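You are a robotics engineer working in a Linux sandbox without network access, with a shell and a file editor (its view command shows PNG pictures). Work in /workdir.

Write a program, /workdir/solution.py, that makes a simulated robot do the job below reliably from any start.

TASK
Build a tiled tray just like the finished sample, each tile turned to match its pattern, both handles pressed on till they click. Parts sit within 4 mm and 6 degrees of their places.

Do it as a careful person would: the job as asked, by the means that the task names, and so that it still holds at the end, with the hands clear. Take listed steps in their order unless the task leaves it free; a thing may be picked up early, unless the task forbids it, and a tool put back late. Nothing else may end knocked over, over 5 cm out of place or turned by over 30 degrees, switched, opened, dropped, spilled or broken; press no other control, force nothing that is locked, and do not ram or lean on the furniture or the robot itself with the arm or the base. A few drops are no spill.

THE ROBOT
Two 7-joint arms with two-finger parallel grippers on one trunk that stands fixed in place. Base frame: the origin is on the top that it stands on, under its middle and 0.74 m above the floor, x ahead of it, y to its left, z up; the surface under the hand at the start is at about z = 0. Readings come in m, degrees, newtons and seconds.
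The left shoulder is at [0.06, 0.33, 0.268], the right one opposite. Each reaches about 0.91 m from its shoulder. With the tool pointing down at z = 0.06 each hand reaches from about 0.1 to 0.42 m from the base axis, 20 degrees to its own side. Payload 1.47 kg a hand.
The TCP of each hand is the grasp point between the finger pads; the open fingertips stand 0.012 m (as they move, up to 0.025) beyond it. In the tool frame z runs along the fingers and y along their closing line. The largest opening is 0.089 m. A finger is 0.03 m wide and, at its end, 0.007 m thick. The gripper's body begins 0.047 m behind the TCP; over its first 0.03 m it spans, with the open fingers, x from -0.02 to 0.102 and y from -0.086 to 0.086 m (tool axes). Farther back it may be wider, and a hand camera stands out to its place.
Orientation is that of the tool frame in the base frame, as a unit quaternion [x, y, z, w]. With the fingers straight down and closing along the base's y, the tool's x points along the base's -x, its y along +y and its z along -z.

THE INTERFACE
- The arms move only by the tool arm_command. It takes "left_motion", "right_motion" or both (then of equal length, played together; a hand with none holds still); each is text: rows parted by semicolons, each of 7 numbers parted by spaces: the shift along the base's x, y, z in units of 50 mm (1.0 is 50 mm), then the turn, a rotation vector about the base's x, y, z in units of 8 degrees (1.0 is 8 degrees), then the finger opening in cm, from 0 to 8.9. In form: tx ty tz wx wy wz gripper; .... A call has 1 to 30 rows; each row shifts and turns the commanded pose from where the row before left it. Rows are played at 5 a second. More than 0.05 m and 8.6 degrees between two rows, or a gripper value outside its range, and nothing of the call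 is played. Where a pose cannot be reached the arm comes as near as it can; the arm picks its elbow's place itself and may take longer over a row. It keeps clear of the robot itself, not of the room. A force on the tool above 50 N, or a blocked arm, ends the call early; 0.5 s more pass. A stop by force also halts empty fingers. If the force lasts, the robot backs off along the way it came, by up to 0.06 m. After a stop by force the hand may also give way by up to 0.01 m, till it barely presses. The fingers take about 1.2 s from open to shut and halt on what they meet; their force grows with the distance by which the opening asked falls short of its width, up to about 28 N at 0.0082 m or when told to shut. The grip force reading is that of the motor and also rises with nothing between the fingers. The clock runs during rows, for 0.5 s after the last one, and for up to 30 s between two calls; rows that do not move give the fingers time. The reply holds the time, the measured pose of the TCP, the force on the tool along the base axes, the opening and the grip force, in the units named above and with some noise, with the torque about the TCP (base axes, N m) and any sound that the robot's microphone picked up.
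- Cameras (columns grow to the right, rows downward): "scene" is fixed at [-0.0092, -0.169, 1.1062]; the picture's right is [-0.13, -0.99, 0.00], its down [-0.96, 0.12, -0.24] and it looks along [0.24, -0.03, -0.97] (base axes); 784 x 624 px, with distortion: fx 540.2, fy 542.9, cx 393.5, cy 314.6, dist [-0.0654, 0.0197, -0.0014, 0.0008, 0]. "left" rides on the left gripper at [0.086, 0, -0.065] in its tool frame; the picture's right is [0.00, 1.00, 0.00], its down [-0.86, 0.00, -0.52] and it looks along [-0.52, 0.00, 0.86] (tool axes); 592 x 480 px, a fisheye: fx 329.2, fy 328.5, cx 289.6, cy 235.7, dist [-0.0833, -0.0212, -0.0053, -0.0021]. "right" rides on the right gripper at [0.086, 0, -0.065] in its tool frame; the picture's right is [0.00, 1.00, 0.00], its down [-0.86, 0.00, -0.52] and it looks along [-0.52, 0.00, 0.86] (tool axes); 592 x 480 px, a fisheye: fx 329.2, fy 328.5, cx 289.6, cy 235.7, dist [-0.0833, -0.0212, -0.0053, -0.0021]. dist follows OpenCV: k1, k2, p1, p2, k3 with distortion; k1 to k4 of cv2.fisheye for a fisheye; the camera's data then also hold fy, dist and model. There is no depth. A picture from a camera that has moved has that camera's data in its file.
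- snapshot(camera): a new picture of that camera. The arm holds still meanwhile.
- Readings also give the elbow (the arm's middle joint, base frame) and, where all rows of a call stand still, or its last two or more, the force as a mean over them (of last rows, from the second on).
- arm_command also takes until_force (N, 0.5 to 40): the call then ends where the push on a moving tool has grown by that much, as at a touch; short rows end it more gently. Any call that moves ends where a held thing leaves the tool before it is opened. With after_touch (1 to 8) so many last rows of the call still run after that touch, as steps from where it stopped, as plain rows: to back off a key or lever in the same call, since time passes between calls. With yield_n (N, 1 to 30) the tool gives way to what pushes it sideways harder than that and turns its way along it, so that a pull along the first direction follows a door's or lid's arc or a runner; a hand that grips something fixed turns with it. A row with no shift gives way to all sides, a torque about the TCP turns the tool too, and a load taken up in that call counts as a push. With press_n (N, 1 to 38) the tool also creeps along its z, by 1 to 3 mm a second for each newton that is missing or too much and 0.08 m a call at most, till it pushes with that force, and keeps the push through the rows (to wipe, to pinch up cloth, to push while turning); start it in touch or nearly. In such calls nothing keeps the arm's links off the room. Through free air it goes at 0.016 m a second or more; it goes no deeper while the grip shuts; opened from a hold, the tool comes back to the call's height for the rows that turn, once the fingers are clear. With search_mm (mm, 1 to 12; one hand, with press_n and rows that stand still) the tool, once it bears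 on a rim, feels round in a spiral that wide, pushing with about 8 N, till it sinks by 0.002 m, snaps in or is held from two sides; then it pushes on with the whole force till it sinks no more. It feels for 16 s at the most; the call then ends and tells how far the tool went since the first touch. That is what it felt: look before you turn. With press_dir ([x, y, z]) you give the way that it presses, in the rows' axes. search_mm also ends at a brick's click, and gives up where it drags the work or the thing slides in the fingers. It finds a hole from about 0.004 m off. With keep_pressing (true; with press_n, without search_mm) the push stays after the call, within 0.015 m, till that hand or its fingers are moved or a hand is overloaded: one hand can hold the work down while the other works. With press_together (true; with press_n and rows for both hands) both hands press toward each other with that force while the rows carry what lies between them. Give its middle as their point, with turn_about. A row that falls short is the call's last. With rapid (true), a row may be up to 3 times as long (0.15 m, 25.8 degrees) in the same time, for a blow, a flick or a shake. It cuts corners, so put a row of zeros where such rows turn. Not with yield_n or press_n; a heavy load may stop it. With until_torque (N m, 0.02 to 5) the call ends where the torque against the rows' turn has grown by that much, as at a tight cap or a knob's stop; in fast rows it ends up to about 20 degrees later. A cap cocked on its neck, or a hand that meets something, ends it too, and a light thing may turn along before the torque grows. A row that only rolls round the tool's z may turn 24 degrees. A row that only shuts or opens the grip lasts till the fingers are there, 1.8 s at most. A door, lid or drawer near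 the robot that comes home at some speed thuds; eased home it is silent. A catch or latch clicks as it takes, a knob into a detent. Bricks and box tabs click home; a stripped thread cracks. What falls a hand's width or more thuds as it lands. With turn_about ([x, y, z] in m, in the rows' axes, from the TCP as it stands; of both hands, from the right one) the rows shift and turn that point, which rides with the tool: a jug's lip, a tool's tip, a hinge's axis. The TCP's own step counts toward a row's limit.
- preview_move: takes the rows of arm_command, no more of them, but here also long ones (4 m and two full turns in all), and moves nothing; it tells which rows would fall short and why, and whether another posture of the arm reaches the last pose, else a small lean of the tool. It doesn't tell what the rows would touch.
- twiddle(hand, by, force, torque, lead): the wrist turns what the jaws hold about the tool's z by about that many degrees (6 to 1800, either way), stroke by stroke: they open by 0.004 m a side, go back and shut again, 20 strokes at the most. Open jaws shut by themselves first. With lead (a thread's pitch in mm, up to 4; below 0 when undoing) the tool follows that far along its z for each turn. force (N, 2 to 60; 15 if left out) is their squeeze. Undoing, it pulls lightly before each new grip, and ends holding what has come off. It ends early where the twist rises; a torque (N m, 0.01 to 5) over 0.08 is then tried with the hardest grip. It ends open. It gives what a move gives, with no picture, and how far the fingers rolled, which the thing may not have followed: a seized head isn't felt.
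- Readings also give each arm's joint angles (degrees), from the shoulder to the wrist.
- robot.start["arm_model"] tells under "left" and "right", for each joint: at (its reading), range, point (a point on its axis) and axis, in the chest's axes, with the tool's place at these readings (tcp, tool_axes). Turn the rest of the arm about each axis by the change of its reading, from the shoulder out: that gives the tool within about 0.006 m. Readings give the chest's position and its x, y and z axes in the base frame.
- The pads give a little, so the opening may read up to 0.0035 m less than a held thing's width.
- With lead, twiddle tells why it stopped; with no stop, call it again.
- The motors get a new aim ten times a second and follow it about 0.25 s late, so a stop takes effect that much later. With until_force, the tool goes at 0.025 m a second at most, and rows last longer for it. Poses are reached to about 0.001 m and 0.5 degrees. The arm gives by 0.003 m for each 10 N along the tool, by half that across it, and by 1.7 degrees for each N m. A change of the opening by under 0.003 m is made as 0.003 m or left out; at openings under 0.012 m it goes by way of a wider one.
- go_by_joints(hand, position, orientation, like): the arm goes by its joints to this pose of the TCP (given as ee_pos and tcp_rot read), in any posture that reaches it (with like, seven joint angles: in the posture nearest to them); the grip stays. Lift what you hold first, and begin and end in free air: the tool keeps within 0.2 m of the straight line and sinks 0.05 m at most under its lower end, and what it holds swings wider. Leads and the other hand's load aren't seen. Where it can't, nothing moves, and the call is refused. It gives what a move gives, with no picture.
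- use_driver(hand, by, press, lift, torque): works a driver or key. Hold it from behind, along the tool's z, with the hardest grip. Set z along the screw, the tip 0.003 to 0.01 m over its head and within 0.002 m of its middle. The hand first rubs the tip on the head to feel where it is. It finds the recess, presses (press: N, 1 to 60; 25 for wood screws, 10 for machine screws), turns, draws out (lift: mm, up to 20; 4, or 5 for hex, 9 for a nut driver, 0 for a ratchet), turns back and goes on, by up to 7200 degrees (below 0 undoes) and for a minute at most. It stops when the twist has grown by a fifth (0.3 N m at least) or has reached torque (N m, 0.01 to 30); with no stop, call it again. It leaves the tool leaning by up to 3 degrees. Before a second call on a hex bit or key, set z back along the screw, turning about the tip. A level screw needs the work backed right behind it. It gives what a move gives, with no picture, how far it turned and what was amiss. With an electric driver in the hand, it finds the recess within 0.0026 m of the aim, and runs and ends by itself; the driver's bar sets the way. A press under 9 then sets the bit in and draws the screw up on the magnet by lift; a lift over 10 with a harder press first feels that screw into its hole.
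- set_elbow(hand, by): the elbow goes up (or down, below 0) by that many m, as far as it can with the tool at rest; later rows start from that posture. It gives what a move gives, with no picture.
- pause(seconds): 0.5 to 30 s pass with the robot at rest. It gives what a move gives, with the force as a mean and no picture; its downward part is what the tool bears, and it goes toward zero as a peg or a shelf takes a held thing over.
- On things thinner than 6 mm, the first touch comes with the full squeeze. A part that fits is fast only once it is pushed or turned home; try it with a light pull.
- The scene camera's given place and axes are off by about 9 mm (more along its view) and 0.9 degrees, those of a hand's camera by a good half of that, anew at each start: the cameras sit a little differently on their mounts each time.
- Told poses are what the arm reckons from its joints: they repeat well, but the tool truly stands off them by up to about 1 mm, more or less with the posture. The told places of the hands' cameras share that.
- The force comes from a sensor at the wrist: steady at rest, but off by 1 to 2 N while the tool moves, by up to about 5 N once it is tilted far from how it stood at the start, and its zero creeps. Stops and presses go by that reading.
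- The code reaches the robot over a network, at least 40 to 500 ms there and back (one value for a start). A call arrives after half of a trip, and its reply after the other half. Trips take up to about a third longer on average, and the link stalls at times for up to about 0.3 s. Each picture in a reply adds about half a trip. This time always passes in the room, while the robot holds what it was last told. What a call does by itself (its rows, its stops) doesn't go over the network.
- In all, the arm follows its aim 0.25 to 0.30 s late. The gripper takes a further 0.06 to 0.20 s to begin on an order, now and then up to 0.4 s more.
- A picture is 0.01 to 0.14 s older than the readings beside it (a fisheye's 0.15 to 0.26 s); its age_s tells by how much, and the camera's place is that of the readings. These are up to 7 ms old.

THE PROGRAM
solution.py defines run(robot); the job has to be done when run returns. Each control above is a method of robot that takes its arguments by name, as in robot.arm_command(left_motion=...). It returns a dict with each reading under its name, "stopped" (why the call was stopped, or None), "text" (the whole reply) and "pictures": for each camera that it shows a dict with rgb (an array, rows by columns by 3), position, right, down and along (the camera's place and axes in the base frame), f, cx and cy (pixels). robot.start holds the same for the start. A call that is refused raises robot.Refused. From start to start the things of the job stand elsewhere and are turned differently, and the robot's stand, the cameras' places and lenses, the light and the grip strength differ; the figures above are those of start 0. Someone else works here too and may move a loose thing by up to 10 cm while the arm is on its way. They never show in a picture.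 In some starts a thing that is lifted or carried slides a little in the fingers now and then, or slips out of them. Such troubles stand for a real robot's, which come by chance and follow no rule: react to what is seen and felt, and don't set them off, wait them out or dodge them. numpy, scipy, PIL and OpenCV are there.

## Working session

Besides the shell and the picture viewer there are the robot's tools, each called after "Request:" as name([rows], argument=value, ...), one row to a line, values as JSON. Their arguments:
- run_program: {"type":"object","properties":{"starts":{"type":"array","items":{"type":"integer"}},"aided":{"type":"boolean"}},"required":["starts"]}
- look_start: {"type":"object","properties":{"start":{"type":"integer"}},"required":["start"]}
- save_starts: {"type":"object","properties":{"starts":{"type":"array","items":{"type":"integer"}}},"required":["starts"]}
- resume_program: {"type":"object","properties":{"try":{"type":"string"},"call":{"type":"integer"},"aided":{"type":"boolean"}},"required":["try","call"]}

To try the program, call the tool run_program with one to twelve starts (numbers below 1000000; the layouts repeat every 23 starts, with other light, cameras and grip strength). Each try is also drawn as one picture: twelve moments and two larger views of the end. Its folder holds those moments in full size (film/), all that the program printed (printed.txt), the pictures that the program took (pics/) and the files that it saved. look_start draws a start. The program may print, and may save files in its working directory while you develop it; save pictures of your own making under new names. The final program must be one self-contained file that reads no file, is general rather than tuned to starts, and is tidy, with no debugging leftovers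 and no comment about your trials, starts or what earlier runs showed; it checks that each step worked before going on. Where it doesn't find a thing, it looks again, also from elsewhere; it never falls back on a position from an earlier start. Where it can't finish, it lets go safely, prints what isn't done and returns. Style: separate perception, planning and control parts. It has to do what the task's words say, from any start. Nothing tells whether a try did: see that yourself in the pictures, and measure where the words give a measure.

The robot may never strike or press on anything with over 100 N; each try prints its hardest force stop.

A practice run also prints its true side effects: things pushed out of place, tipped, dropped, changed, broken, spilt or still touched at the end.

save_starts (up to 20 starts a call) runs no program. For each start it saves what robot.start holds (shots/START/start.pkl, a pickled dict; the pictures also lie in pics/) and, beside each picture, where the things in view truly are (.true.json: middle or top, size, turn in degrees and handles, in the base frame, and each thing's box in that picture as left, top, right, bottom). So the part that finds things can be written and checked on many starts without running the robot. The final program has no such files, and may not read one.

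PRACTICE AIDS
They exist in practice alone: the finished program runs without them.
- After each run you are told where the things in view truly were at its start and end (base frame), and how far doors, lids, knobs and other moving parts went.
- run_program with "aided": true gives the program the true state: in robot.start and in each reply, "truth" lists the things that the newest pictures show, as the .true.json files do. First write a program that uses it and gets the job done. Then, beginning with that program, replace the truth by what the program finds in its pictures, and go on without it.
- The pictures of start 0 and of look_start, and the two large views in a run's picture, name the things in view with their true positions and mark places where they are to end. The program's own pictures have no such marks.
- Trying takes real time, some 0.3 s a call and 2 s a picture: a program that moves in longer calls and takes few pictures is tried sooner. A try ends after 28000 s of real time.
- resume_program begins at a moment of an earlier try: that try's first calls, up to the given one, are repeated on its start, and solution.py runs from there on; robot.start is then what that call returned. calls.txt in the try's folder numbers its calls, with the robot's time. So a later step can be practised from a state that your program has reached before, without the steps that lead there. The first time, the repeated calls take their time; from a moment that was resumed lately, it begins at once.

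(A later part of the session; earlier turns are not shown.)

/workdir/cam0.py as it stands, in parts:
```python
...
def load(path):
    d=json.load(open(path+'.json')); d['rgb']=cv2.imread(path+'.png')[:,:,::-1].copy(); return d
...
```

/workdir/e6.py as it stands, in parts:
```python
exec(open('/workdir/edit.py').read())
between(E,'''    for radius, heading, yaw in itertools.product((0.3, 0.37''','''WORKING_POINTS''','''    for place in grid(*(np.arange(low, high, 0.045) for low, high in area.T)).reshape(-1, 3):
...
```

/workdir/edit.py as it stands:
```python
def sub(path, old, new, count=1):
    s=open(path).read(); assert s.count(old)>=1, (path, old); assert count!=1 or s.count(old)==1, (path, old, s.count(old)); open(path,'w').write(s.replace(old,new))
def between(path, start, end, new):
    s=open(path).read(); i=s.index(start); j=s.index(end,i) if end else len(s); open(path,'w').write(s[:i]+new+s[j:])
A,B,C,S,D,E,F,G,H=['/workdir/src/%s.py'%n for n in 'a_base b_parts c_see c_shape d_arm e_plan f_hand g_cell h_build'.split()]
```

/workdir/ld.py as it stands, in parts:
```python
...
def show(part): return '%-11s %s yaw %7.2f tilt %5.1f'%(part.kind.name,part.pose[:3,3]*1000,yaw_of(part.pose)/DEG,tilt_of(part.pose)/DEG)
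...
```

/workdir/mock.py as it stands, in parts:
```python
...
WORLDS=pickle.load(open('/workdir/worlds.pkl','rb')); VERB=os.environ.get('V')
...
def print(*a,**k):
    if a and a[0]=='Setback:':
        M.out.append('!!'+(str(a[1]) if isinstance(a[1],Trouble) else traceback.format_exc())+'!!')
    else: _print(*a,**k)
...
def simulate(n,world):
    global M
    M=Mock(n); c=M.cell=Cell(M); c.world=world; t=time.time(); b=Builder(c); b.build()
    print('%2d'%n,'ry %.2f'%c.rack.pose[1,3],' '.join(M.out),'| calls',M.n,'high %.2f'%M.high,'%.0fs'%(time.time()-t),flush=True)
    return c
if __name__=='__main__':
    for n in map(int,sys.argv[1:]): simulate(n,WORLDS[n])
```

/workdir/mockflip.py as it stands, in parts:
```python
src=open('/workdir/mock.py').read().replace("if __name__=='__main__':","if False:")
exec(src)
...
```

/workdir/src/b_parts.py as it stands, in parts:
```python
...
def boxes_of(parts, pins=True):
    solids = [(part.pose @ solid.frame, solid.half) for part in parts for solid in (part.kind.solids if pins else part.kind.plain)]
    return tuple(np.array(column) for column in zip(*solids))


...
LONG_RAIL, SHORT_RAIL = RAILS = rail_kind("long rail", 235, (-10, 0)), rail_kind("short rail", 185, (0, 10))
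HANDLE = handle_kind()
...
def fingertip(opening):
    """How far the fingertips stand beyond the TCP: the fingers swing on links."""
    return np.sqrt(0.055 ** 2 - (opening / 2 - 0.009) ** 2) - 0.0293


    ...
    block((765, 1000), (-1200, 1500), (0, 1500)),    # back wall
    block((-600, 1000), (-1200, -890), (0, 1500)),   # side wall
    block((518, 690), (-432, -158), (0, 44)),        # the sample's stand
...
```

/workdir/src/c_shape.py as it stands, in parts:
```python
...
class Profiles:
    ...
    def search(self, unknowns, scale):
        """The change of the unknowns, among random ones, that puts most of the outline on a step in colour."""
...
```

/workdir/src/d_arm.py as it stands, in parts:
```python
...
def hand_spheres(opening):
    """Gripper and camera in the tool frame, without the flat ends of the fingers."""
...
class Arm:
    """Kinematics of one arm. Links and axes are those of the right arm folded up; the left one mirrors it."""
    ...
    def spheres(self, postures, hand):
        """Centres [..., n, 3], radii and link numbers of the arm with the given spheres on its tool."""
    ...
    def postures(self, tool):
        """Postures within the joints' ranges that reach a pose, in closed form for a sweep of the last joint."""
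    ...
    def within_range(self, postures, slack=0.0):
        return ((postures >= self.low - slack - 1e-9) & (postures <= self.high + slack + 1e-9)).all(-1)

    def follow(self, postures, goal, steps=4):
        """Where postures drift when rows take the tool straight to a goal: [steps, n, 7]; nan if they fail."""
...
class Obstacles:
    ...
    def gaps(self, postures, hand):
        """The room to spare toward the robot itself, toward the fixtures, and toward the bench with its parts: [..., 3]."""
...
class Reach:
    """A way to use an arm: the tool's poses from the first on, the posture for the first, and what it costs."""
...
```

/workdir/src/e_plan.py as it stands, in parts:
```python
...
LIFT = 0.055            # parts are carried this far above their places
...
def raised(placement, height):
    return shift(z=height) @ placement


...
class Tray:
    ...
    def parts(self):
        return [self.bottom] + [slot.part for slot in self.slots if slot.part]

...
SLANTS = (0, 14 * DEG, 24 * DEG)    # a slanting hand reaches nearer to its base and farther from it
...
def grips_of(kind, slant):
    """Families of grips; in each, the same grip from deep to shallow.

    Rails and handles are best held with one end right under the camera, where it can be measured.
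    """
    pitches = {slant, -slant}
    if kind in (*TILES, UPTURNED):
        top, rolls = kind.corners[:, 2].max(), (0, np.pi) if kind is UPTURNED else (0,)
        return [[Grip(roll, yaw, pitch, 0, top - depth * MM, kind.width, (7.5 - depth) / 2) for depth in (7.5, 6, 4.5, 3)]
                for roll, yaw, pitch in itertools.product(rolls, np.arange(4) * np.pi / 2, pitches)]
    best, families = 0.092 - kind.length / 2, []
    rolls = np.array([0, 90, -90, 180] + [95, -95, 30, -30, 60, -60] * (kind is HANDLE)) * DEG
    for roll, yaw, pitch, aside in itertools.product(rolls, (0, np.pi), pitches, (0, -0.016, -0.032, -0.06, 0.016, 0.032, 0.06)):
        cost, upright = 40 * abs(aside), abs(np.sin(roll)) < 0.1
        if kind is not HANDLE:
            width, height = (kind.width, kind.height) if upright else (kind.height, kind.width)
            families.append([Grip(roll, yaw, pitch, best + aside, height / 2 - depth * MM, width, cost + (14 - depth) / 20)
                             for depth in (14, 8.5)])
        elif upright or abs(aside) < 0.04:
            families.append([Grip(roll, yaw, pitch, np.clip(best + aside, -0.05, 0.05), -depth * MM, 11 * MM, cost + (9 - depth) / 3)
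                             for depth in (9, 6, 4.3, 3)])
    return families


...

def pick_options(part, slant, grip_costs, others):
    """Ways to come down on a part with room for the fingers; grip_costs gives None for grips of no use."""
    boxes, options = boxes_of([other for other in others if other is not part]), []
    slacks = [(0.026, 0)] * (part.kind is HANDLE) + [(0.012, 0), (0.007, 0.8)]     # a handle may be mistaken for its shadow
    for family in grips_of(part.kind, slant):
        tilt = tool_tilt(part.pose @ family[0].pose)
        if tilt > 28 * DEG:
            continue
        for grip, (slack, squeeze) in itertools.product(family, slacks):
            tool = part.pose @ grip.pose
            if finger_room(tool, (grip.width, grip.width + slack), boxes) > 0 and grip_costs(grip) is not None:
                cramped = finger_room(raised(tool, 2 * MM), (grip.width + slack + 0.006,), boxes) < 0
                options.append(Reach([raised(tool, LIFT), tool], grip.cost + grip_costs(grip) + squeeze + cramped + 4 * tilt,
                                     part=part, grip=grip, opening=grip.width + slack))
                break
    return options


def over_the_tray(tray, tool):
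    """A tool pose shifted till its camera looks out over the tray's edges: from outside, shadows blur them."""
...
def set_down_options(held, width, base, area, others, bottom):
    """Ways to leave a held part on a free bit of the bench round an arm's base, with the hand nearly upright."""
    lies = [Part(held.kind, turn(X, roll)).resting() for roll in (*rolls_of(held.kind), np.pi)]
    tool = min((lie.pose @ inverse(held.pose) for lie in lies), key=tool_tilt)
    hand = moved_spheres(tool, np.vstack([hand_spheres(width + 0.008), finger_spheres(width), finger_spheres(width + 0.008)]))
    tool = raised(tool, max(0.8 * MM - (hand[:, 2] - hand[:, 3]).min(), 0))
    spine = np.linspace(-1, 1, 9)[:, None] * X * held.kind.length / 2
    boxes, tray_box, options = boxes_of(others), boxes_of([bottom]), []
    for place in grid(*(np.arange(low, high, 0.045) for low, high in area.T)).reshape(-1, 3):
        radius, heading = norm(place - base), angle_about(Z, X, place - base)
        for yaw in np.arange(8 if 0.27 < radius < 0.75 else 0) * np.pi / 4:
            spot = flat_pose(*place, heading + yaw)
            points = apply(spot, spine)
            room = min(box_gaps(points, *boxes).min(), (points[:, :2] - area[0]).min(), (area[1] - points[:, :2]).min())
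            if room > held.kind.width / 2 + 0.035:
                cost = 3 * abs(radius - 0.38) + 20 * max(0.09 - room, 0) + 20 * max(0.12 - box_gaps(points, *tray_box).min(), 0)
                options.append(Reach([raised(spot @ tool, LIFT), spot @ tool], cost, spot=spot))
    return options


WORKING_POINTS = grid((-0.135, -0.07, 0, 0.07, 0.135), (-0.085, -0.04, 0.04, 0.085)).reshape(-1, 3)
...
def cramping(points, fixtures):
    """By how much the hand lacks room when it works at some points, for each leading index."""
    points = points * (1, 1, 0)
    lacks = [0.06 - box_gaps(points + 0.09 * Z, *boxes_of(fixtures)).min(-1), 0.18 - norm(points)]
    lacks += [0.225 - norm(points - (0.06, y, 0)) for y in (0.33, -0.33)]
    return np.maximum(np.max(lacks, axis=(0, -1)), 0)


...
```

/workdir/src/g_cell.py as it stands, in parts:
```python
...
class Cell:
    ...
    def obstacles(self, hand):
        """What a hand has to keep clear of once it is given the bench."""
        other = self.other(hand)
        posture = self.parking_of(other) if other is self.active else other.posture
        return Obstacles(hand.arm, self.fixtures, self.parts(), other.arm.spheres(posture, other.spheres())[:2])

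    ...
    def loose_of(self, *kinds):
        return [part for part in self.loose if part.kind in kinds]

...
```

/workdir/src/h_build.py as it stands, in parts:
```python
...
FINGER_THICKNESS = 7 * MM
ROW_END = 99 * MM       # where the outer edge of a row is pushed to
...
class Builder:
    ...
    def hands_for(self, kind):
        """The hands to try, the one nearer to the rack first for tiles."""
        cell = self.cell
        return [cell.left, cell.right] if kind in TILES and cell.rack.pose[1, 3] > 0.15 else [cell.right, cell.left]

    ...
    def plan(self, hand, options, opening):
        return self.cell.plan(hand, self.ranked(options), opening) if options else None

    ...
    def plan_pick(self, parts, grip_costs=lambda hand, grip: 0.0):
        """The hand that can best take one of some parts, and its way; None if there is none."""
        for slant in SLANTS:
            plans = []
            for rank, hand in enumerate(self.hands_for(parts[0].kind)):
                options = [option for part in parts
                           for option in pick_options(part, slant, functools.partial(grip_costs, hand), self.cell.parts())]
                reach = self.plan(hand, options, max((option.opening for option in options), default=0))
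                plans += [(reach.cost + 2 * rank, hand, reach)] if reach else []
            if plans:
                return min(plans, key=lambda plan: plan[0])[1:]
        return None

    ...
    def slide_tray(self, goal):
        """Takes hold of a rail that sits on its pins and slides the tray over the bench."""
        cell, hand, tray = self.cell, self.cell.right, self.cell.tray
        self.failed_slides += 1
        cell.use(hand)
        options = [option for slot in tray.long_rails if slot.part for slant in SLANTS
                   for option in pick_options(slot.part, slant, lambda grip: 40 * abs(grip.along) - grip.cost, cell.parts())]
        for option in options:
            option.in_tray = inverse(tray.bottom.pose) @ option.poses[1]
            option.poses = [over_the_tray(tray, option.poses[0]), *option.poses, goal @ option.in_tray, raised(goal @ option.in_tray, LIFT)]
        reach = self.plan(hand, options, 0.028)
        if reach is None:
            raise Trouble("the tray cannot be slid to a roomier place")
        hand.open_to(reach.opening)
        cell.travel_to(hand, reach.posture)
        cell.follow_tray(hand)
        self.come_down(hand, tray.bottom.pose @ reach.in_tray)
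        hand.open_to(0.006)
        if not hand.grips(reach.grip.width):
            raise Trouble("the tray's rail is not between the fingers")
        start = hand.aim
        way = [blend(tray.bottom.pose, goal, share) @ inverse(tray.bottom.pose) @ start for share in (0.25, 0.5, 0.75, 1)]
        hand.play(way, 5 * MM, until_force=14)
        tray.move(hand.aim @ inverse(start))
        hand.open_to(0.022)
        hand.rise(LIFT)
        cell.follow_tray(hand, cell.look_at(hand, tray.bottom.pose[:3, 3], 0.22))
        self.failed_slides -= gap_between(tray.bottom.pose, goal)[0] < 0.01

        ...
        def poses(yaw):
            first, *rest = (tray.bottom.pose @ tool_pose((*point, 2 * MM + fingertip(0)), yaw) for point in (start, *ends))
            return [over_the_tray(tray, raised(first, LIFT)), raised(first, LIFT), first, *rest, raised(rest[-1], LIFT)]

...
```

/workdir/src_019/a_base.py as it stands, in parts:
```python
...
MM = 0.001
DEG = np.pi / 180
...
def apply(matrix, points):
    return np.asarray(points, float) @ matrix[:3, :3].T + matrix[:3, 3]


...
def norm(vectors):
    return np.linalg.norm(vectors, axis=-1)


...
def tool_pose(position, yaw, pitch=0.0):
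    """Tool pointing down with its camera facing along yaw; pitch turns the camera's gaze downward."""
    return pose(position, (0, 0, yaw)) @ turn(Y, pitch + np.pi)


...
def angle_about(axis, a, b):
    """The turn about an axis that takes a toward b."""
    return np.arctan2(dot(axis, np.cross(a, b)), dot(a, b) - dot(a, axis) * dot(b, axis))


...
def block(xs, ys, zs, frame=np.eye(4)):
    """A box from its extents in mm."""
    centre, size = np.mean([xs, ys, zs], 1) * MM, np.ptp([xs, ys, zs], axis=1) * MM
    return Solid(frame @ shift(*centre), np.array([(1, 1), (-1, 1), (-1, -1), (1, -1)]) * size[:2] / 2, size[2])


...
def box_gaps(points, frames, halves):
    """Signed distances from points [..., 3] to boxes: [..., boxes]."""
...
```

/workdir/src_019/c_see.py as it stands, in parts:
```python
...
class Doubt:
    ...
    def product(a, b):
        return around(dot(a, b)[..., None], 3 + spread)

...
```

```bash
cd /workdir; python3 - <<'EOF'
exec(open('/workdir/edit.py').read())
sub(E,'np.arange(8 if 0.27 < radius < 0.75 else 0)','np.arange(8 if 0.27 < radius < 0.75 and norm(place) > 0.2 else 0)')
EOF
pkill -f mock.py; (timeout 570 python3 mock.py 3 4 5 6 7 8 9 10 11 12 > o1.txt 2>&1 &); timeout 570 python3 mock.py 13 14 15 16 17 18 19 20 21 22 > o2.txt 2>&1; cat o1.txt o2.txt | cut -c1-260
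```

```text
 3 ry 0.25 cal7 l SLIDE[5. 2.] l C cal7 B B C C B B C B/14 F F B/14 v B > > > s > > > s h h/3 <> <> P P | calls 422 high 0.23 33s
 4 ry 0.31 cal7 l SLIDE[0. 0.] l C cal7 B B C C B B/14 C B/14 F F B/14 > > > s > > > s h !!no hand can take a handle!! !!no hand can take a handle!! | calls 366 high 0.14 33s
 5 ry 0.05 cal7 l SLIDE[0. 3.] l c v c b b c/3 c b b c b f f b > > > s > > > s h/3 <> <> h/3 <> <> P P | calls 437 high 0.32 32s
 6 ry -0.05 cal7 l SLIDE[ 9. -8.] l c b b c c b b c b f f b > > > s > > > s h h <> <> P P | calls 409 high 0.23 28s
 7 ry 0.35 cal7 l SLIDE[4. 0.] l C cal7 B B C C B B/14 C B/14 F F B/24 > > > s > > > s h <> <> !!no hand can take a handle!! !!no hand can take a handle!! | calls 383 high 0.23 32s
 8 ry 0.25 cal7 l l/14 C cal7 B B C C B B C B/14 F F B/14 > > > s > > > s h <> <> h <> <> P P | calls 423 high 0.18 36s
 9 ry 0.25 cal7 l l F cal7 v C B B C C B B C B/14 F F B/14 v B > > > s > > > s h h <> <> P P | calls 428 high 0.23 33s
10 ry -0.15 cal7 l SLIDE[-5. -3.] l c b b c c b b c b f f b/14 > > > s > > > s h h <> <> P P | calls 409 high 0.29 27s
11 ry 0.35 cal7 l SLIDE[-5. -2.] l C cal7 B B C C B B/14 C B/14 F F B/14 > > > s > !!a tile that has to be pushed cannot be reached!! > !!a tile that has to be pushed cannot be reached!! | calls 301 high 0.11 23s
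13 ry 0.05 cal7 l SLIDE[6. 3.] l b v c b b c c b b c b f f b > > > s > > > s h <> <> h <> <> P P | calls 435 high 0.29 33s
14 ry 0.05 cal7 l SLIDE[ 3. -3.] l/17 c b b c c b b c b f f b > > > s > > > s h <> <> h <> <> P P | calls 419 high 0.29 30s
15 ry 0.25 cal7 l SLIDE[ 4. -3.] l C cal7 B B C C B B C B/14 F F B/14 v B > > > s > > > s h h <> <> P P | calls 428 high 0.18 32s
16 ry 0.25 cal7 l SLIDE[-1.  0.] l C cal7 B B C C B B C B/14 F F B/14 > > > s > > > s h <> <> h RANGE [nan nan nan nan nan nan nan] [ 0.37 -0.56  0.08] from [ 40.   8. -75. 145.  14.  34. -52.] in ['rise', 'pick', 'w'] <> <> P P | calls 424 high 0.23 32s
17 ry 0.05 cal7 l SLIDE[ 4. -5.] l c b b c c b b c b f f b > > > s > > > s h <> <> h <> <> P P | calls 421 high 0.34 31s
18 ry -0.06 cal7 l l v SLIDE[  9. -12.] l c b b c c b b c b f f b > > > s > > > s h <> <> h <> <> P P | calls 442 high 0.26 30s
19 ry 0.25 cal7 l SLIDE[2. 4.] l C cal7 B B C C RANGE [nan nan nan nan nan nan nan] [0.46 0.34 0.09] from [ 76.   8. -76. 144.  13.  35.  78.] in ['rise', 'pick', 'w'] B B C B/14 F F B/14 > > > s > > > s h <> <> h <> <> P P | calls 426 high 0.23 33s
20 ry -0.16 cal7 l SLIDE[-5. -3.] l c b b c c b b c b f f b/14 > > > s > > > s h h P P | calls 391 high 0.14 25s
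21 ry 0.35 cal7 l s v SLIDE[7. 0.] l C cal7 v C B B C C B B/14 C B/14 F F B/24 > > > s > > > s h h <> <> P P | calls 436 high 0.23 33s
22 ry -0.06 cal7 l SLIDE[ 6. -8.] l c b b c c b b c b f f b > > > s > > > s h h <> <> P P | calls 412 high 0.23 26s
```

```bash
cd /workdir; cat > m2.py <<'EOF'
src=open('/workdir/mock.py').read().replace("if __name__=='__main__':","if False:")
exec(src)
n=int(sys.argv[1]); c=simulate(n,WORLDS[n]); b=Builder(c)
for p in c.parts():
    if p.kind not in TILES: print(show(p))
hand=c.right
def diag(options,opening):
    ob=c.obstacles(hand); res=[]
    for o in options:
        q=hand.arm.postures(o.poses[0])
        if not len(q): continue
        trail=q[None]
        for g in o.poses[1:]:
            trail=trail[:,np.isfinite(trail[-1]).all(-1)]
            if trail.shape[1]: trail=np.concatenate([trail,hand.arm.follow(trail[-1],g)])
        trail=trail[:,hand.arm.within_range(trail,2*DEG).all(0)]
        if not trail.shape[1]: continue
        g=ob.gaps(trail,hand_spheres(opening)).min(0); k=g.min(1).argmax(); res.append((g[k].min(),g[k]*1000,trail[-1,k]/DEG,o))
    res.sort(key=lambda r:-r[0])
    for r in res[:2]:
        cc,rr,ll=hand.arm.spheres(r[2]*DEG,hand_spheres(opening)); G=norm(cc[:,None]-cc[None])-rr[:,None]-rr[None]
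        G[~((ll[:,None]<=4)&(ll[None]==7))]=9; i,j=np.unravel_index(G.argmin(),G.shape)
        print('  ',opening,r[1],r[2].round(),'closest link',ll[i],'hand sphere',j-(ll<7).sum(),'%.1f'%(G.min()*1000))
for part in c.loose_of(HANDLE):
    for slant in SLANTS:
        options=pick_options(part,slant,lambda g:0.,c.parts()); print(show(part),slant/DEG,len(options))
        for op in (.037,.023): diag(options,op)
EOF
timeout 250 python3 m2.py 4 > o1.txt 2>&1 & timeout 250 python3 m2.py 7 > o2.txt 2>&1; wait; cat o1.txt o2.txt | cut -c1-200
```

```text
 4 ry 0.31 cal7 l SLIDE[0. 0.] l C cal7 B B C C B B/14 C B/14 F F B/14 > > > s > > > s h !!no hand can take a handle!! !!no hand can take a handle!! | calls 366 high 0.14 33s
rack        [  0.   305.45   0.  ] yaw    0.00 tilt   0.0
tray bottom [311.74 -29.12   8.  ] yaw   -7.04 tilt   0.0
long rail   [322.1   54.74  18.  ] yaw   -7.04 tilt   0.0
long rail   [ 301.38 -112.98   18.  ] yaw   -7.04 tilt   0.0
short rail  [420.41 -42.54  18.  ] yaw   82.96 tilt   0.0
short rail  [203.07 -15.7   18.  ] yaw   82.96 tilt   0.0
handle      [420.41 -42.54  68.  ] yaw   82.96 tilt   0.0
handle      [ 444.22 -530.01    9.69] yaw   -2.27 tilt  87.0
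handle      [ 444.22 -530.01    9.69] yaw   -2.27 tilt  87.0 0.0 30
   0.037 [63.72 -8.91 15.01] [ 50.  34. -71. 142.  49.  33. 122.] closest link 4 hand sphere 0 238.4
   0.037 [63.72 -8.96 15.02] [ 43.  24. -64. 144.  33.  26. -46.] closest link 4 hand sphere 0 237.0
   0.023 [63.72 -4.38 10.44] [ 47.  28. -67. 144.  41.  29. 128.] closest link 4 hand sphere 0 237.7
   0.023 [63.72 -4.43 10.44] [ 43.  24. -64. 144.  33.  26. -46.] closest link 4 hand sphere 0 237.0
handle      [ 444.22 -530.01    9.69] yaw   -2.27 tilt  87.0 14.0 40
   0.037 [17.13 -8.29 15.51] [-123.  -37.  104.  149.   85.   30.   92.] closest link 2 hand sphere 0 198.6
   0.037 [63.72 -8.34 15.51] [ 48.  23. -66. 149.  75.  17. -84.] closest link 4 hand sphere 0 233.4
   0.023 [17.13 -3.78 11.02] [-123.  -37.  104.  149.   85.   30.   92.] closest link 2 hand sphere 0 198.6
   0.023 [63.72 -3.83 11.02] [ 48.  23. -66. 149.  75.  17. -84.] closest link 4 hand sphere 0 233.4
handle      [ 444.22 -530.01    9.69] yaw   -2.27 tilt  87.0 24.0 20
   0.037 [ 63.72 -14.02  14.99] [ 63.  88. -87. 155. 116.  84.  88.] closest link 4 hand sphere 0 214.4
   0.037 [ 63.72 -14.07  14.99] [ 63.  88. -87. 155. 116.  84. -92.] closest link 4 hand sphere 0 214.9
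   0.023 [63.72 -9.2  10.59] [ 63.  88. -87. 155. 116.  84.  88.] closest link 4 hand sphere 0 214.4
   0.023 [63.72 -9.25 10.59] [ 63.  88. -87. 155. 116.  84. -92.] closest link 4 hand sphere 0 214.9
 7 ry 0.35 cal7 l SLIDE[4. 0.] l C cal7 B B C C B B/14 C B/14 F F B/24 > > > s > > > s h <> <> !!no hand can take a handle!! !!no hand can take a handle!! | calls 383 high 0.23 33s
rack        [  0.   349.33   0.  ] yaw    0.00 tilt   0.0
tray bottom [317.8   56.47   8.  ] yaw   20.33 tilt   0.0
long rail   [288.45 135.7   18.  ] yaw   20.33 tilt   0.0
long rail   [347.15 -22.77  18.  ] yaw   20.33 tilt   0.0
short rail  [420.48  94.5   18.  ] yaw  110.33 tilt   0.0
short rail  [215.12  18.43  18.  ] yaw  110.33 tilt   0.0
handle      [420.48  94.5   68.  ] yaw  110.33 tilt   0.0
handle      [ 268.26 -481.27    5.96] yaw   14.94 tilt  95.0
handle      [ 268.26 -481.27    5.96] yaw   14.94 tilt  95.0 0.0 20
   0.037 [62.35 -4.52 16.35] [  74.   99.  -91.  160.   92.   99. -100.] closest link 0 hand sphere 17 180.5
   0.037 [63.72 -4.81 16.36] [  87.   21. -107.  165.   45.   29.  103.] closest link 0 hand sphere 5 157.5
   0.023 [62.35  0.35 11.94] [  74.   99.  -91.  160.   92.   99. -100.] closest link 0 hand sphere 17 183.6
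   0.023 [63.72  0.06 11.96] [  87.   21. -107.  165.   45.   29.  103.] closest link 0 hand sphere 5 157.5
handle      [ 268.26 -481.27    5.96] yaw   14.94 tilt  95.0 14.0 0
handle      [ 268.26 -481.27    5.96] yaw   14.94 tilt  95.0 24.0 0
```

```bash
cd /workdir; cat > t88.py <<'EOF'
exec(open('/workdir/ld.py').read())
for name in sorted(os.listdir('runs')):
    if name[:3] not in ('016','018','019') or not os.path.exists(f'runs/{name}/trace.txt'): continue
    tr=open(f'runs/{name}/trace.txt').read(); m=re.search(r'rack \[\s*\S+\s+(\S+)',tr)
    if not m: continue
    ry=float(m[1])/1000; log=pickle.load(open(f'runs/{name}/log.pkl','rb')); arm=Arm('right',log[0][2]['arm_model']['right']); best=(9,)
    for i,(n,kw,r) in enumerate(log):
        if isinstance(r,str) or 'right_ee_pos' not in r: continue
        c,rr,l=arm.spheres(np.array(r['right_joint angles'])*DEG,hand_spheres(r['right_gripper_width']))
        y=(c[:,1]-rr-ry); j=y.argmin()
        if y[j]<best[0]: best=(y[j],i,l[j],j-(l<7).sum(),r['right_contact_force'],r['right_gripper_width'],r['right_ee_pos'])
    if best[0]<-.87: print(name,'ry %.3f'%ry,best)
EOF
timeout 500 python3 t88.py
```

```text
016_start7 ry 0.345 (np.float64(-0.8858775060367151), 769, np.int64(7), np.int64(11), [0.0, -0.3, 0.0], 0.0229, [0.2997, -0.4756, 0.0826])
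018_start26 ry 0.248 (np.float64(-0.8768246715704193), 518, np.int64(7), np.int64(11), [-0.2, -0.3, 0.0], 0.0888, [0.2506, -0.5455, 0.097])
018_start27 ry 0.291 (np.float64(-0.8893006146997102), 960, np.int64(7), np.int64(11), [1.4, 0.0, 0.1], 0.0232, [0.4072, -0.5319, 0.0832])
019_start30 ry 0.342 (np.float64(-0.8902182536643546), 573, np.int64(7), np.int64(17), [0.3, 0.4, 0.1], 0.0231, [0.2669, -0.4838, 0.0821])
019_start34 ry 0.343 (np.float64(-0.8767920495723436), 606, np.int64(4), np.int64(-24), [-0.8, -0.4, -0.7], 0.0108, [0.3311, -0.1273, 0.2032])
019_start36 ry 0.045 (np.float64(-0.8976660238268265), 593, np.int64(7), np.int64(11), [0.5, 3.6, -1.4], 0.0881, [0.4102, -0.7644, 0.0857])
```

```bash
cd /workdir; cat > e7.py <<'EOF'
exec(open('/workdir/edit.py').read())
sub(B,'block((-600, 1000), (-1200, -890), (0, 1500)),','block((-600, 1000), (-1200, -897), (0, 1500)),')
sub(E,'[95, -95, 30, -30, 60, -60] * (kind is HANDLE)','[95, -95, 83, -83, 107, -107, 30, -30, 60, -60] * (kind is HANDLE)')
sub(E,'''    slacks = [(0.026, 0)] * (part.kind is HANDLE) + [(0.012, 0), (0.007, 0.8)]     # a handle may be mistaken for its shadow
''','')
sub(E,'def pick_options(part, slant, grip_costs, others):','''def slacks_of(kind):
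    """How much wider than a part the fingers may open, the safest first. A handle can be mistaken for its shadow."""
    return (0.026, 0.012, 0.007) if kind is HANDLE else (0.012, 0.007)


def pick_options(part, slant, slacks, grip_costs, others):''')
sub(E,'for grip, (slack, squeeze) in itertools.product(family, slacks):','for grip, slack in itertools.product(family, slacks):')
sub(E,'''                options.append(Reach([raised(tool, LIFT), tool], grip.cost + grip_costs(grip) + squeeze + cramped + 4 * tilt,
                                     part=part, grip=grip, opening=grip.width + slack))''','''                cost = grip.cost + grip_costs(grip) + 0.8 * (slack < 0.01) + cramped + 4 * tilt
                options.append(Reach([raised(tool, LIFT), tool], cost, part=part, grip=grip, opening=grip.width + slack))''')
between(H,'''        for slant in SLANTS:
            plans = []''','''                reach = self.plan(hand, options, max(''','''        slacks = slacks_of(parts[0].kind)
        for slant, widest in itertools.product(SLANTS, range(len(slacks))):
            plans = []
            for rank, hand in enumerate(self.hands_for(parts[0].kind)):
                options = [option for part in parts for option in pick_options(
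                    part, slant, slacks[widest:], functools.partial(grip_costs, hand), self.cell.parts())]
''')
sub(H,'''        options = [option for slot in tray.long_rails if slot.part for slant in SLANTS
                   for option in pick_options(slot.part, slant, lambda grip: 40 * abs(grip.along) - grip.cost, cell.parts())]''','''        options = [option for slot in tray.long_rails if slot.part for slant in SLANTS for option in pick_options(
            slot.part, slant, slacks_of(LONG_RAIL), lambda grip: 40 * abs(grip.along) - grip.cost, cell.parts())]''')
EOF
python3 e7.py; python3 - <<'EOF'
s=open('/workdir/m2.py').read()
s=s[:s.index('for part in c.loose_of(HANDLE)')]+'''
tray=c.tray; print('cramp',cramping(apply(tray.bottom.pose,WORKING_POINTS),c.fixtures))
for outward in (1,-1):
  for row in tray.rows:
    y=row[0].place[1,3]; start,end=((outward*(x+FINGER_THICKNESS),y) for x in (.126,ROW_END))
    across = angle_about(Z, Y, np.append(np.subtract(end, start), 0))
    def poses(yaw):
        first, *rest = (tray.bottom.pose @ tool_pose((*point, 2 * MM + fingertip(0)), yaw) for point in (start, end))
        return [over_the_tray(tray, raised(first, LIFT)), raised(first, LIFT), first, *rest, raised(rest[-1], LIFT)]
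    for hand in (c.right,c.left):
        print(outward,y,hand.side,poses(across)[2][:3,3]*1000); diag([Reach(poses(yaw)) for yaw in (across,across+np.pi)],0)
'''
open('/workdir/m3.py','w').write(s)
EOF
timeout 250 python3 mock.py 4 7 > o1.txt 2>&1 & timeout 250 python3 m3.py 11 > o2.txt 2>&1; wait; cat o1.txt o2.txt | cut -c1-200
```

```text
 4 ry 0.31 cal7 l SLIDE[0. 0.] l C cal7 B B C C B B/14 C B/14 F F B/14 > > > s > > > s h h/20 <> <> P P | calls 412 high 0.22 36s
 7 ry 0.35 cal7 l SLIDE[4. 0.] l C cal7 B B C C B B/14 C B/14 F F B/24 > > > s > > > s h <> <> h <> <> P P | calls 427 high 0.23 39s
11 ry 0.35 cal7 l SLIDE[-5. -2.] l C cal7 B B C C B B/14 C B/14 F F B/14 > > > s > !!a tile that has to be pushed cannot be reached!! > !!a tile that has to be pushed cannot be reached!! | calls 301 h
rack        [  0.   349.46   0.  ] yaw    0.00 tilt   0.0
tray bottom [324.97  31.21   8.  ] yaw  172.75 tilt   0.0
long rail   [314.31 -52.61  18.  ] yaw  172.75 tilt   0.0
long rail   [335.63 115.03  18.  ] yaw  172.75 tilt   0.0
short rail  [216.35  45.03  18.  ] yaw  -97.25 tilt   0.0
short rail  [135.38 -99.22   9.16] yaw  114.16 tilt   0.0
handle      [ 398.96 -307.86    9.98] yaw  175.50 tilt  87.0
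handle      [ 400.91 -463.12    9.97] yaw   41.39 tilt  87.0
cramp 0.0
1 0.0512 right [186.57  -2.8   34.96]
   0 [ 32.04 125.03   1.  ] [-59.  13. 122. 150. -18.  38.  -5.] closest link 2 hand sphere 0 204.8
   0 [ 31.49 168.17   1.  ] [ -4. -20.  71. 149.  29.  41. 140.] closest link 2 hand sphere 5 162.5
1 0.0512 left [186.57  -2.8   34.96]
   0 [ 32.05 213.63   1.  ] [ 153.  -60.  -83.  142.  -66.   71. -164.] closest link 4 hand sphere 0 226.3
   0 [ 32.05 222.17   1.  ] [149. -39. -83. 145. -50.  54.   5.] closest link 4 hand sphere 0 235.9
1 -0.0512 right [199.49  98.79  34.96]
   0 [ 51.03 163.81   1.  ] [  8.  20.  61. 129. -25.  44.   4.] closest link 4 hand sphere 0 238.3
   0 [ 51.03 161.33   1.  ] [  -2.   31.   73.  128.  -40.   50. -165.] closest link 4 hand sphere 0 237.0
1 -0.0512 left [199.49  98.79  34.96]
   0 [ 62.02 219.52   1.  ] [ 99. -31. -50. 162. -34.  44. 163.] closest link 0 hand sphere 5 161.8
   0 [ 63.71 210.81   1.  ] [104. -34. -55. 162. -39.  47. -14.] closest link 1 hand sphere 6 194.4
1 0.0 right [193.03  47.99  34.96]
   0 [ 52.31 155.31   1.  ] [-11.   7.  78. 140. -11.  39.  -7.] closest link 2 hand sphere 0 237.7
   0 [ 52.32 133.31   1.  ] [ -19.   28.   87.  138.  -40.   48. -166.] closest link 2 hand sphere 5 194.9
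1 0.0 left [193.03  47.99  34.96]
   0 [ 15.69 222.17   1.  ] [-63.  24. 121. 155. -31.  42. -13.] closest link 2 hand sphere 0 174.4
   0 [ 11.46 219.52   1.  ] [  2. -25.  62. 155.  33.  43. 119.] closest link 2 hand sphere 5 166.3
-1 0.0512 right [450.45 -36.37  34.96]
   0 [63.72 -0.28 12.  ] [ 76.  15. -37. 127.  13.  42. -53.] closest link 4 hand sphere 0 238.6
   0 [63.72 -0.28 12.  ] [-102.  -15.  140.  127.   14.   42.  126.] closest link 4 hand sphere 0 238.5
-1 0.0512 left [450.45 -36.37  34.96]
   0 [63.72 -0.28 12.  ] [-88. -28. 129. 116.  29.  49. -72.] closest link 4 hand sphere 0 237.3
   0 [63.72 -0.28 12.  ] [ 87.  26. -45. 116.  25.  48. 110.] closest link 4 hand sphere 0 237.7
-1 -0.0512 right [463.37  65.22  34.96]
   0 [63.72 15.14 12.  ] [ -2.  39.  57. 106. -39.  56. -11.] closest link 4 hand sphere 0 234.8
   0 [63.72 15.14 12.  ] [  3.  35.  49. 107. -33.  54. 166.] closest link 4 hand sphere 0 236.0
-1 -0.0512 left [463.37  65.22  34.96]
   0 [63.72 15.14 12.  ] [140. -44. -99. 126. -53.  59. 155.] closest link 4 hand sphere 0 233.6
   0 [63.72 15.14 12.  ] [139. -54. -95. 125. -61.  67. -21.] closest link 4 hand sphere 0 229.0
-1 0.0 right [456.91  14.43  34.96]
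   0 [63.72 17.86 12.  ] [-17.  40.  68. 116. -46.  57.  -8.] closest link 4 hand sphere 0 234.6
   0 [63.72 17.86 12.  ] [-11.  32.  59. 117. -36.  51. 165.] closest link 4 hand sphere 0 236.6
-1 0.0 left [456.91  14.43  34.96]
   0 [63.72 17.86 12.  ] [ 152.  -45. -103.  120.  -53.   60.  159.] closest link 4 hand sphere 0 232.9
   0 [63.72 17.86 12.  ] [ 154.  -38. -108.  121.  -45.   55.  -26.] closest link 4 hand sphere 0 235.4
```

```bash
cd /workdir; python3 - <<'EOF'
exec(open('/workdir/edit.py').read())
sub(E,'''    lacks = [0.06 - box_gaps(points + 0.09 * Z, *boxes_of(fixtures)).min(-1), 0.18 - norm(points)]
    lacks += [0.225 - norm(points - (0.06, y, 0)) for y in (0.33, -0.33)]
''','''    lacks = [0.072 - box_gaps(points + height * Z, *boxes_of(fixtures)).min(-1) for height in (0.07, 0.11)]
    lacks += [0.18 - norm(points)] + [0.225 - norm(points - (0.06, y, 0)) for y in (0.33, -0.33)]
''')
EOF
(timeout 575 python3 mock.py 11 0 1 2 3 4 5 6 7 8 9 10 > o1.txt 2>&1 &); timeout 575 python3 mock.py 12 13 14 15 16 17 18 19 20 21 22 > o2.txt 2>&1; sleep 20; cat o1.txt o2.txt | cut -c1-260
```

```text
11 ry 0.35 cal7 l SLIDE[-7.  2.] l C cal7 B B C C B B/14 C B/14 F F B/14 > > > s > > > s h/3 <> <> h/3 <> <> P P | calls 426 high 0.23 40s
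 0 ry -0.05 cal7 l SLIDE[-2. -4.] l/14 s v c b b c c b b c b f f b > > > s > > > s h h <> <> P P | calls 429 high 0.26 36s
 1 ry 0.25 cal7 l SLIDE[-6.  3.] l C cal7 B B C C B B C B/14 F F B/14 v B > > > s > > > s h/3 <> <> h/3 <> <> P P | calls 438 high 0.29 38s
 2 ry 0.24 cal7 l SLIDE[-5.  0.] l C cal7 B B C C B B C B/14 F F B/14 v B > > > s > > > s h h/3 <> <> P P | calls 424 high 0.32 36s
 3 ry 0.25 cal7 l SLIDE[5. 2.] l C cal7 B B C C B B C B/14 F F B/14 v B > > > s > > > s h h/4 <> <> P P | calls 422 high 0.23 36s
 4 ry 0.31 cal7 l SLIDE[-1.  0.] l C cal7 B B C C B B/14 C B/14 F F B/14 > > > s > > > s h h/20 <> <> P P | calls 412 high 0.29 36s
 5 ry 0.05 cal7 l SLIDE[-2.  3.] l c v c b b c/3 c b b c b f f b > > > s > > > s h/3 <> <> h/3 <> <> P P | calls 430 high 0.32 40s
 6 ry -0.05 cal7 l SLIDE[ 9. -9.] l c b b c c b b c b f f b > > > s > > > s h h <> <> P P | calls 413 high 0.37 33s
 7 ry 0.35 cal7 l SLIDE[ 3. -2.] l C cal7 B B C C B B/14 C B/14 F F B/24 > > > s > > > s h <> <> h <> <> P P | calls 427 high 0.23 43s
 8 ry 0.25 cal7 l SLIDE[-2.  0.] l/14 C cal7 B B C C B B C B/14 F F B/14 > > > s > > > s h <> <> h <> <> P P | calls 432 high 0.16 44s
 9 ry 0.25 cal7 l SLIDE[-1.  0.] l F cal7 v C B B C C B B C B/14 F F B/14 v B > > > s > > > s h h <> <> P P | calls 440 high 0.23 36s
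12 ry 0.26 cal7 l SLIDE[0. 0.] l C cal7 B B C C B B C B/14 F F B/14 v B > > > s > > > s h/3 <> <> h/27 <> <> P P | calls 439 high 0.22 43s
13 ry 0.05 cal7 l SLIDE[4. 1.] l c b b c c b b c b f f b > > > s > > > s h <> <> h <> <> P P | calls 422 high 0.29 37s
14 ry 0.05 cal7 l SLIDE[ 2. -3.] l/17 c b b c c b b c b f f b > > > s > > > s h <> <> h <> <> P P | calls 416 high 0.29 36s
15 ry 0.25 cal7 l SLIDE[1. 0.] l C cal7 B B C C B B C B/14 F F B/14 v B > > > s > > > s h h <> <> P P | calls 425 high 0.23 36s
16 ry 0.25 cal7 l SLIDE[-2. -4.] l C cal7 B B C C B B C B/14 F F B/14 > > > s > > > s h <> <> h RANGE [nan nan nan nan nan nan nan] [ 0.37 -0.56  0.08] from [ 40.   8. -75. 145.  14.  34. -52.] in ['rise', 'pick', 'w'] <> <> P P | calls 426 high 0.16 38s
17 ry 0.05 cal7 l SLIDE[ 3. -5.] SLIDE[ 2. -1.] l c b b c c b b c b f f b > > > s > > > s h <> <> h <> <> P P | calls 433 high 0.29 40s
18 ry -0.06 cal7 l l v SLIDE[  7. -12.] SLIDE[ 1. -4.] l c b b c c b b c b f f b > > > s > > > s h <> <> h <> <> P P | calls 453 high 0.26 39s
19 ry 0.25 cal7 l SLIDE[2. 4.] l C cal7 B B C C RANGE [nan nan nan nan nan nan nan] [0.46 0.34 0.09] from [ 76.   8. -76. 144.  13.  35.  78.] in ['rise', 'pick', 'w'] B B C B/14 F F B/14 > > > s > > > s h <> <> h <> <> P P | calls 426 high 0.23 41s
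20 ry -0.16 cal7 l l v SLIDE[ -8. -10.] l c b b c c b b c b f f b/14 > > > s > > > s h h P P | calls 400 high 0.14 30s
21 ry 0.35 cal7 l SLIDE[ 3. -9.] l s v C cal7 B B C C B B/14 C B/14 F F B/24 > > > s > > > s h h <> <> P P | calls 425 high 0.18 38s
22 ry -0.06 cal7 l SLIDE[ 5. -9.] l c b b c c b b c b f f b > > > s > > > s h h <> <> P P | calls 414 high 0.26 29s
```

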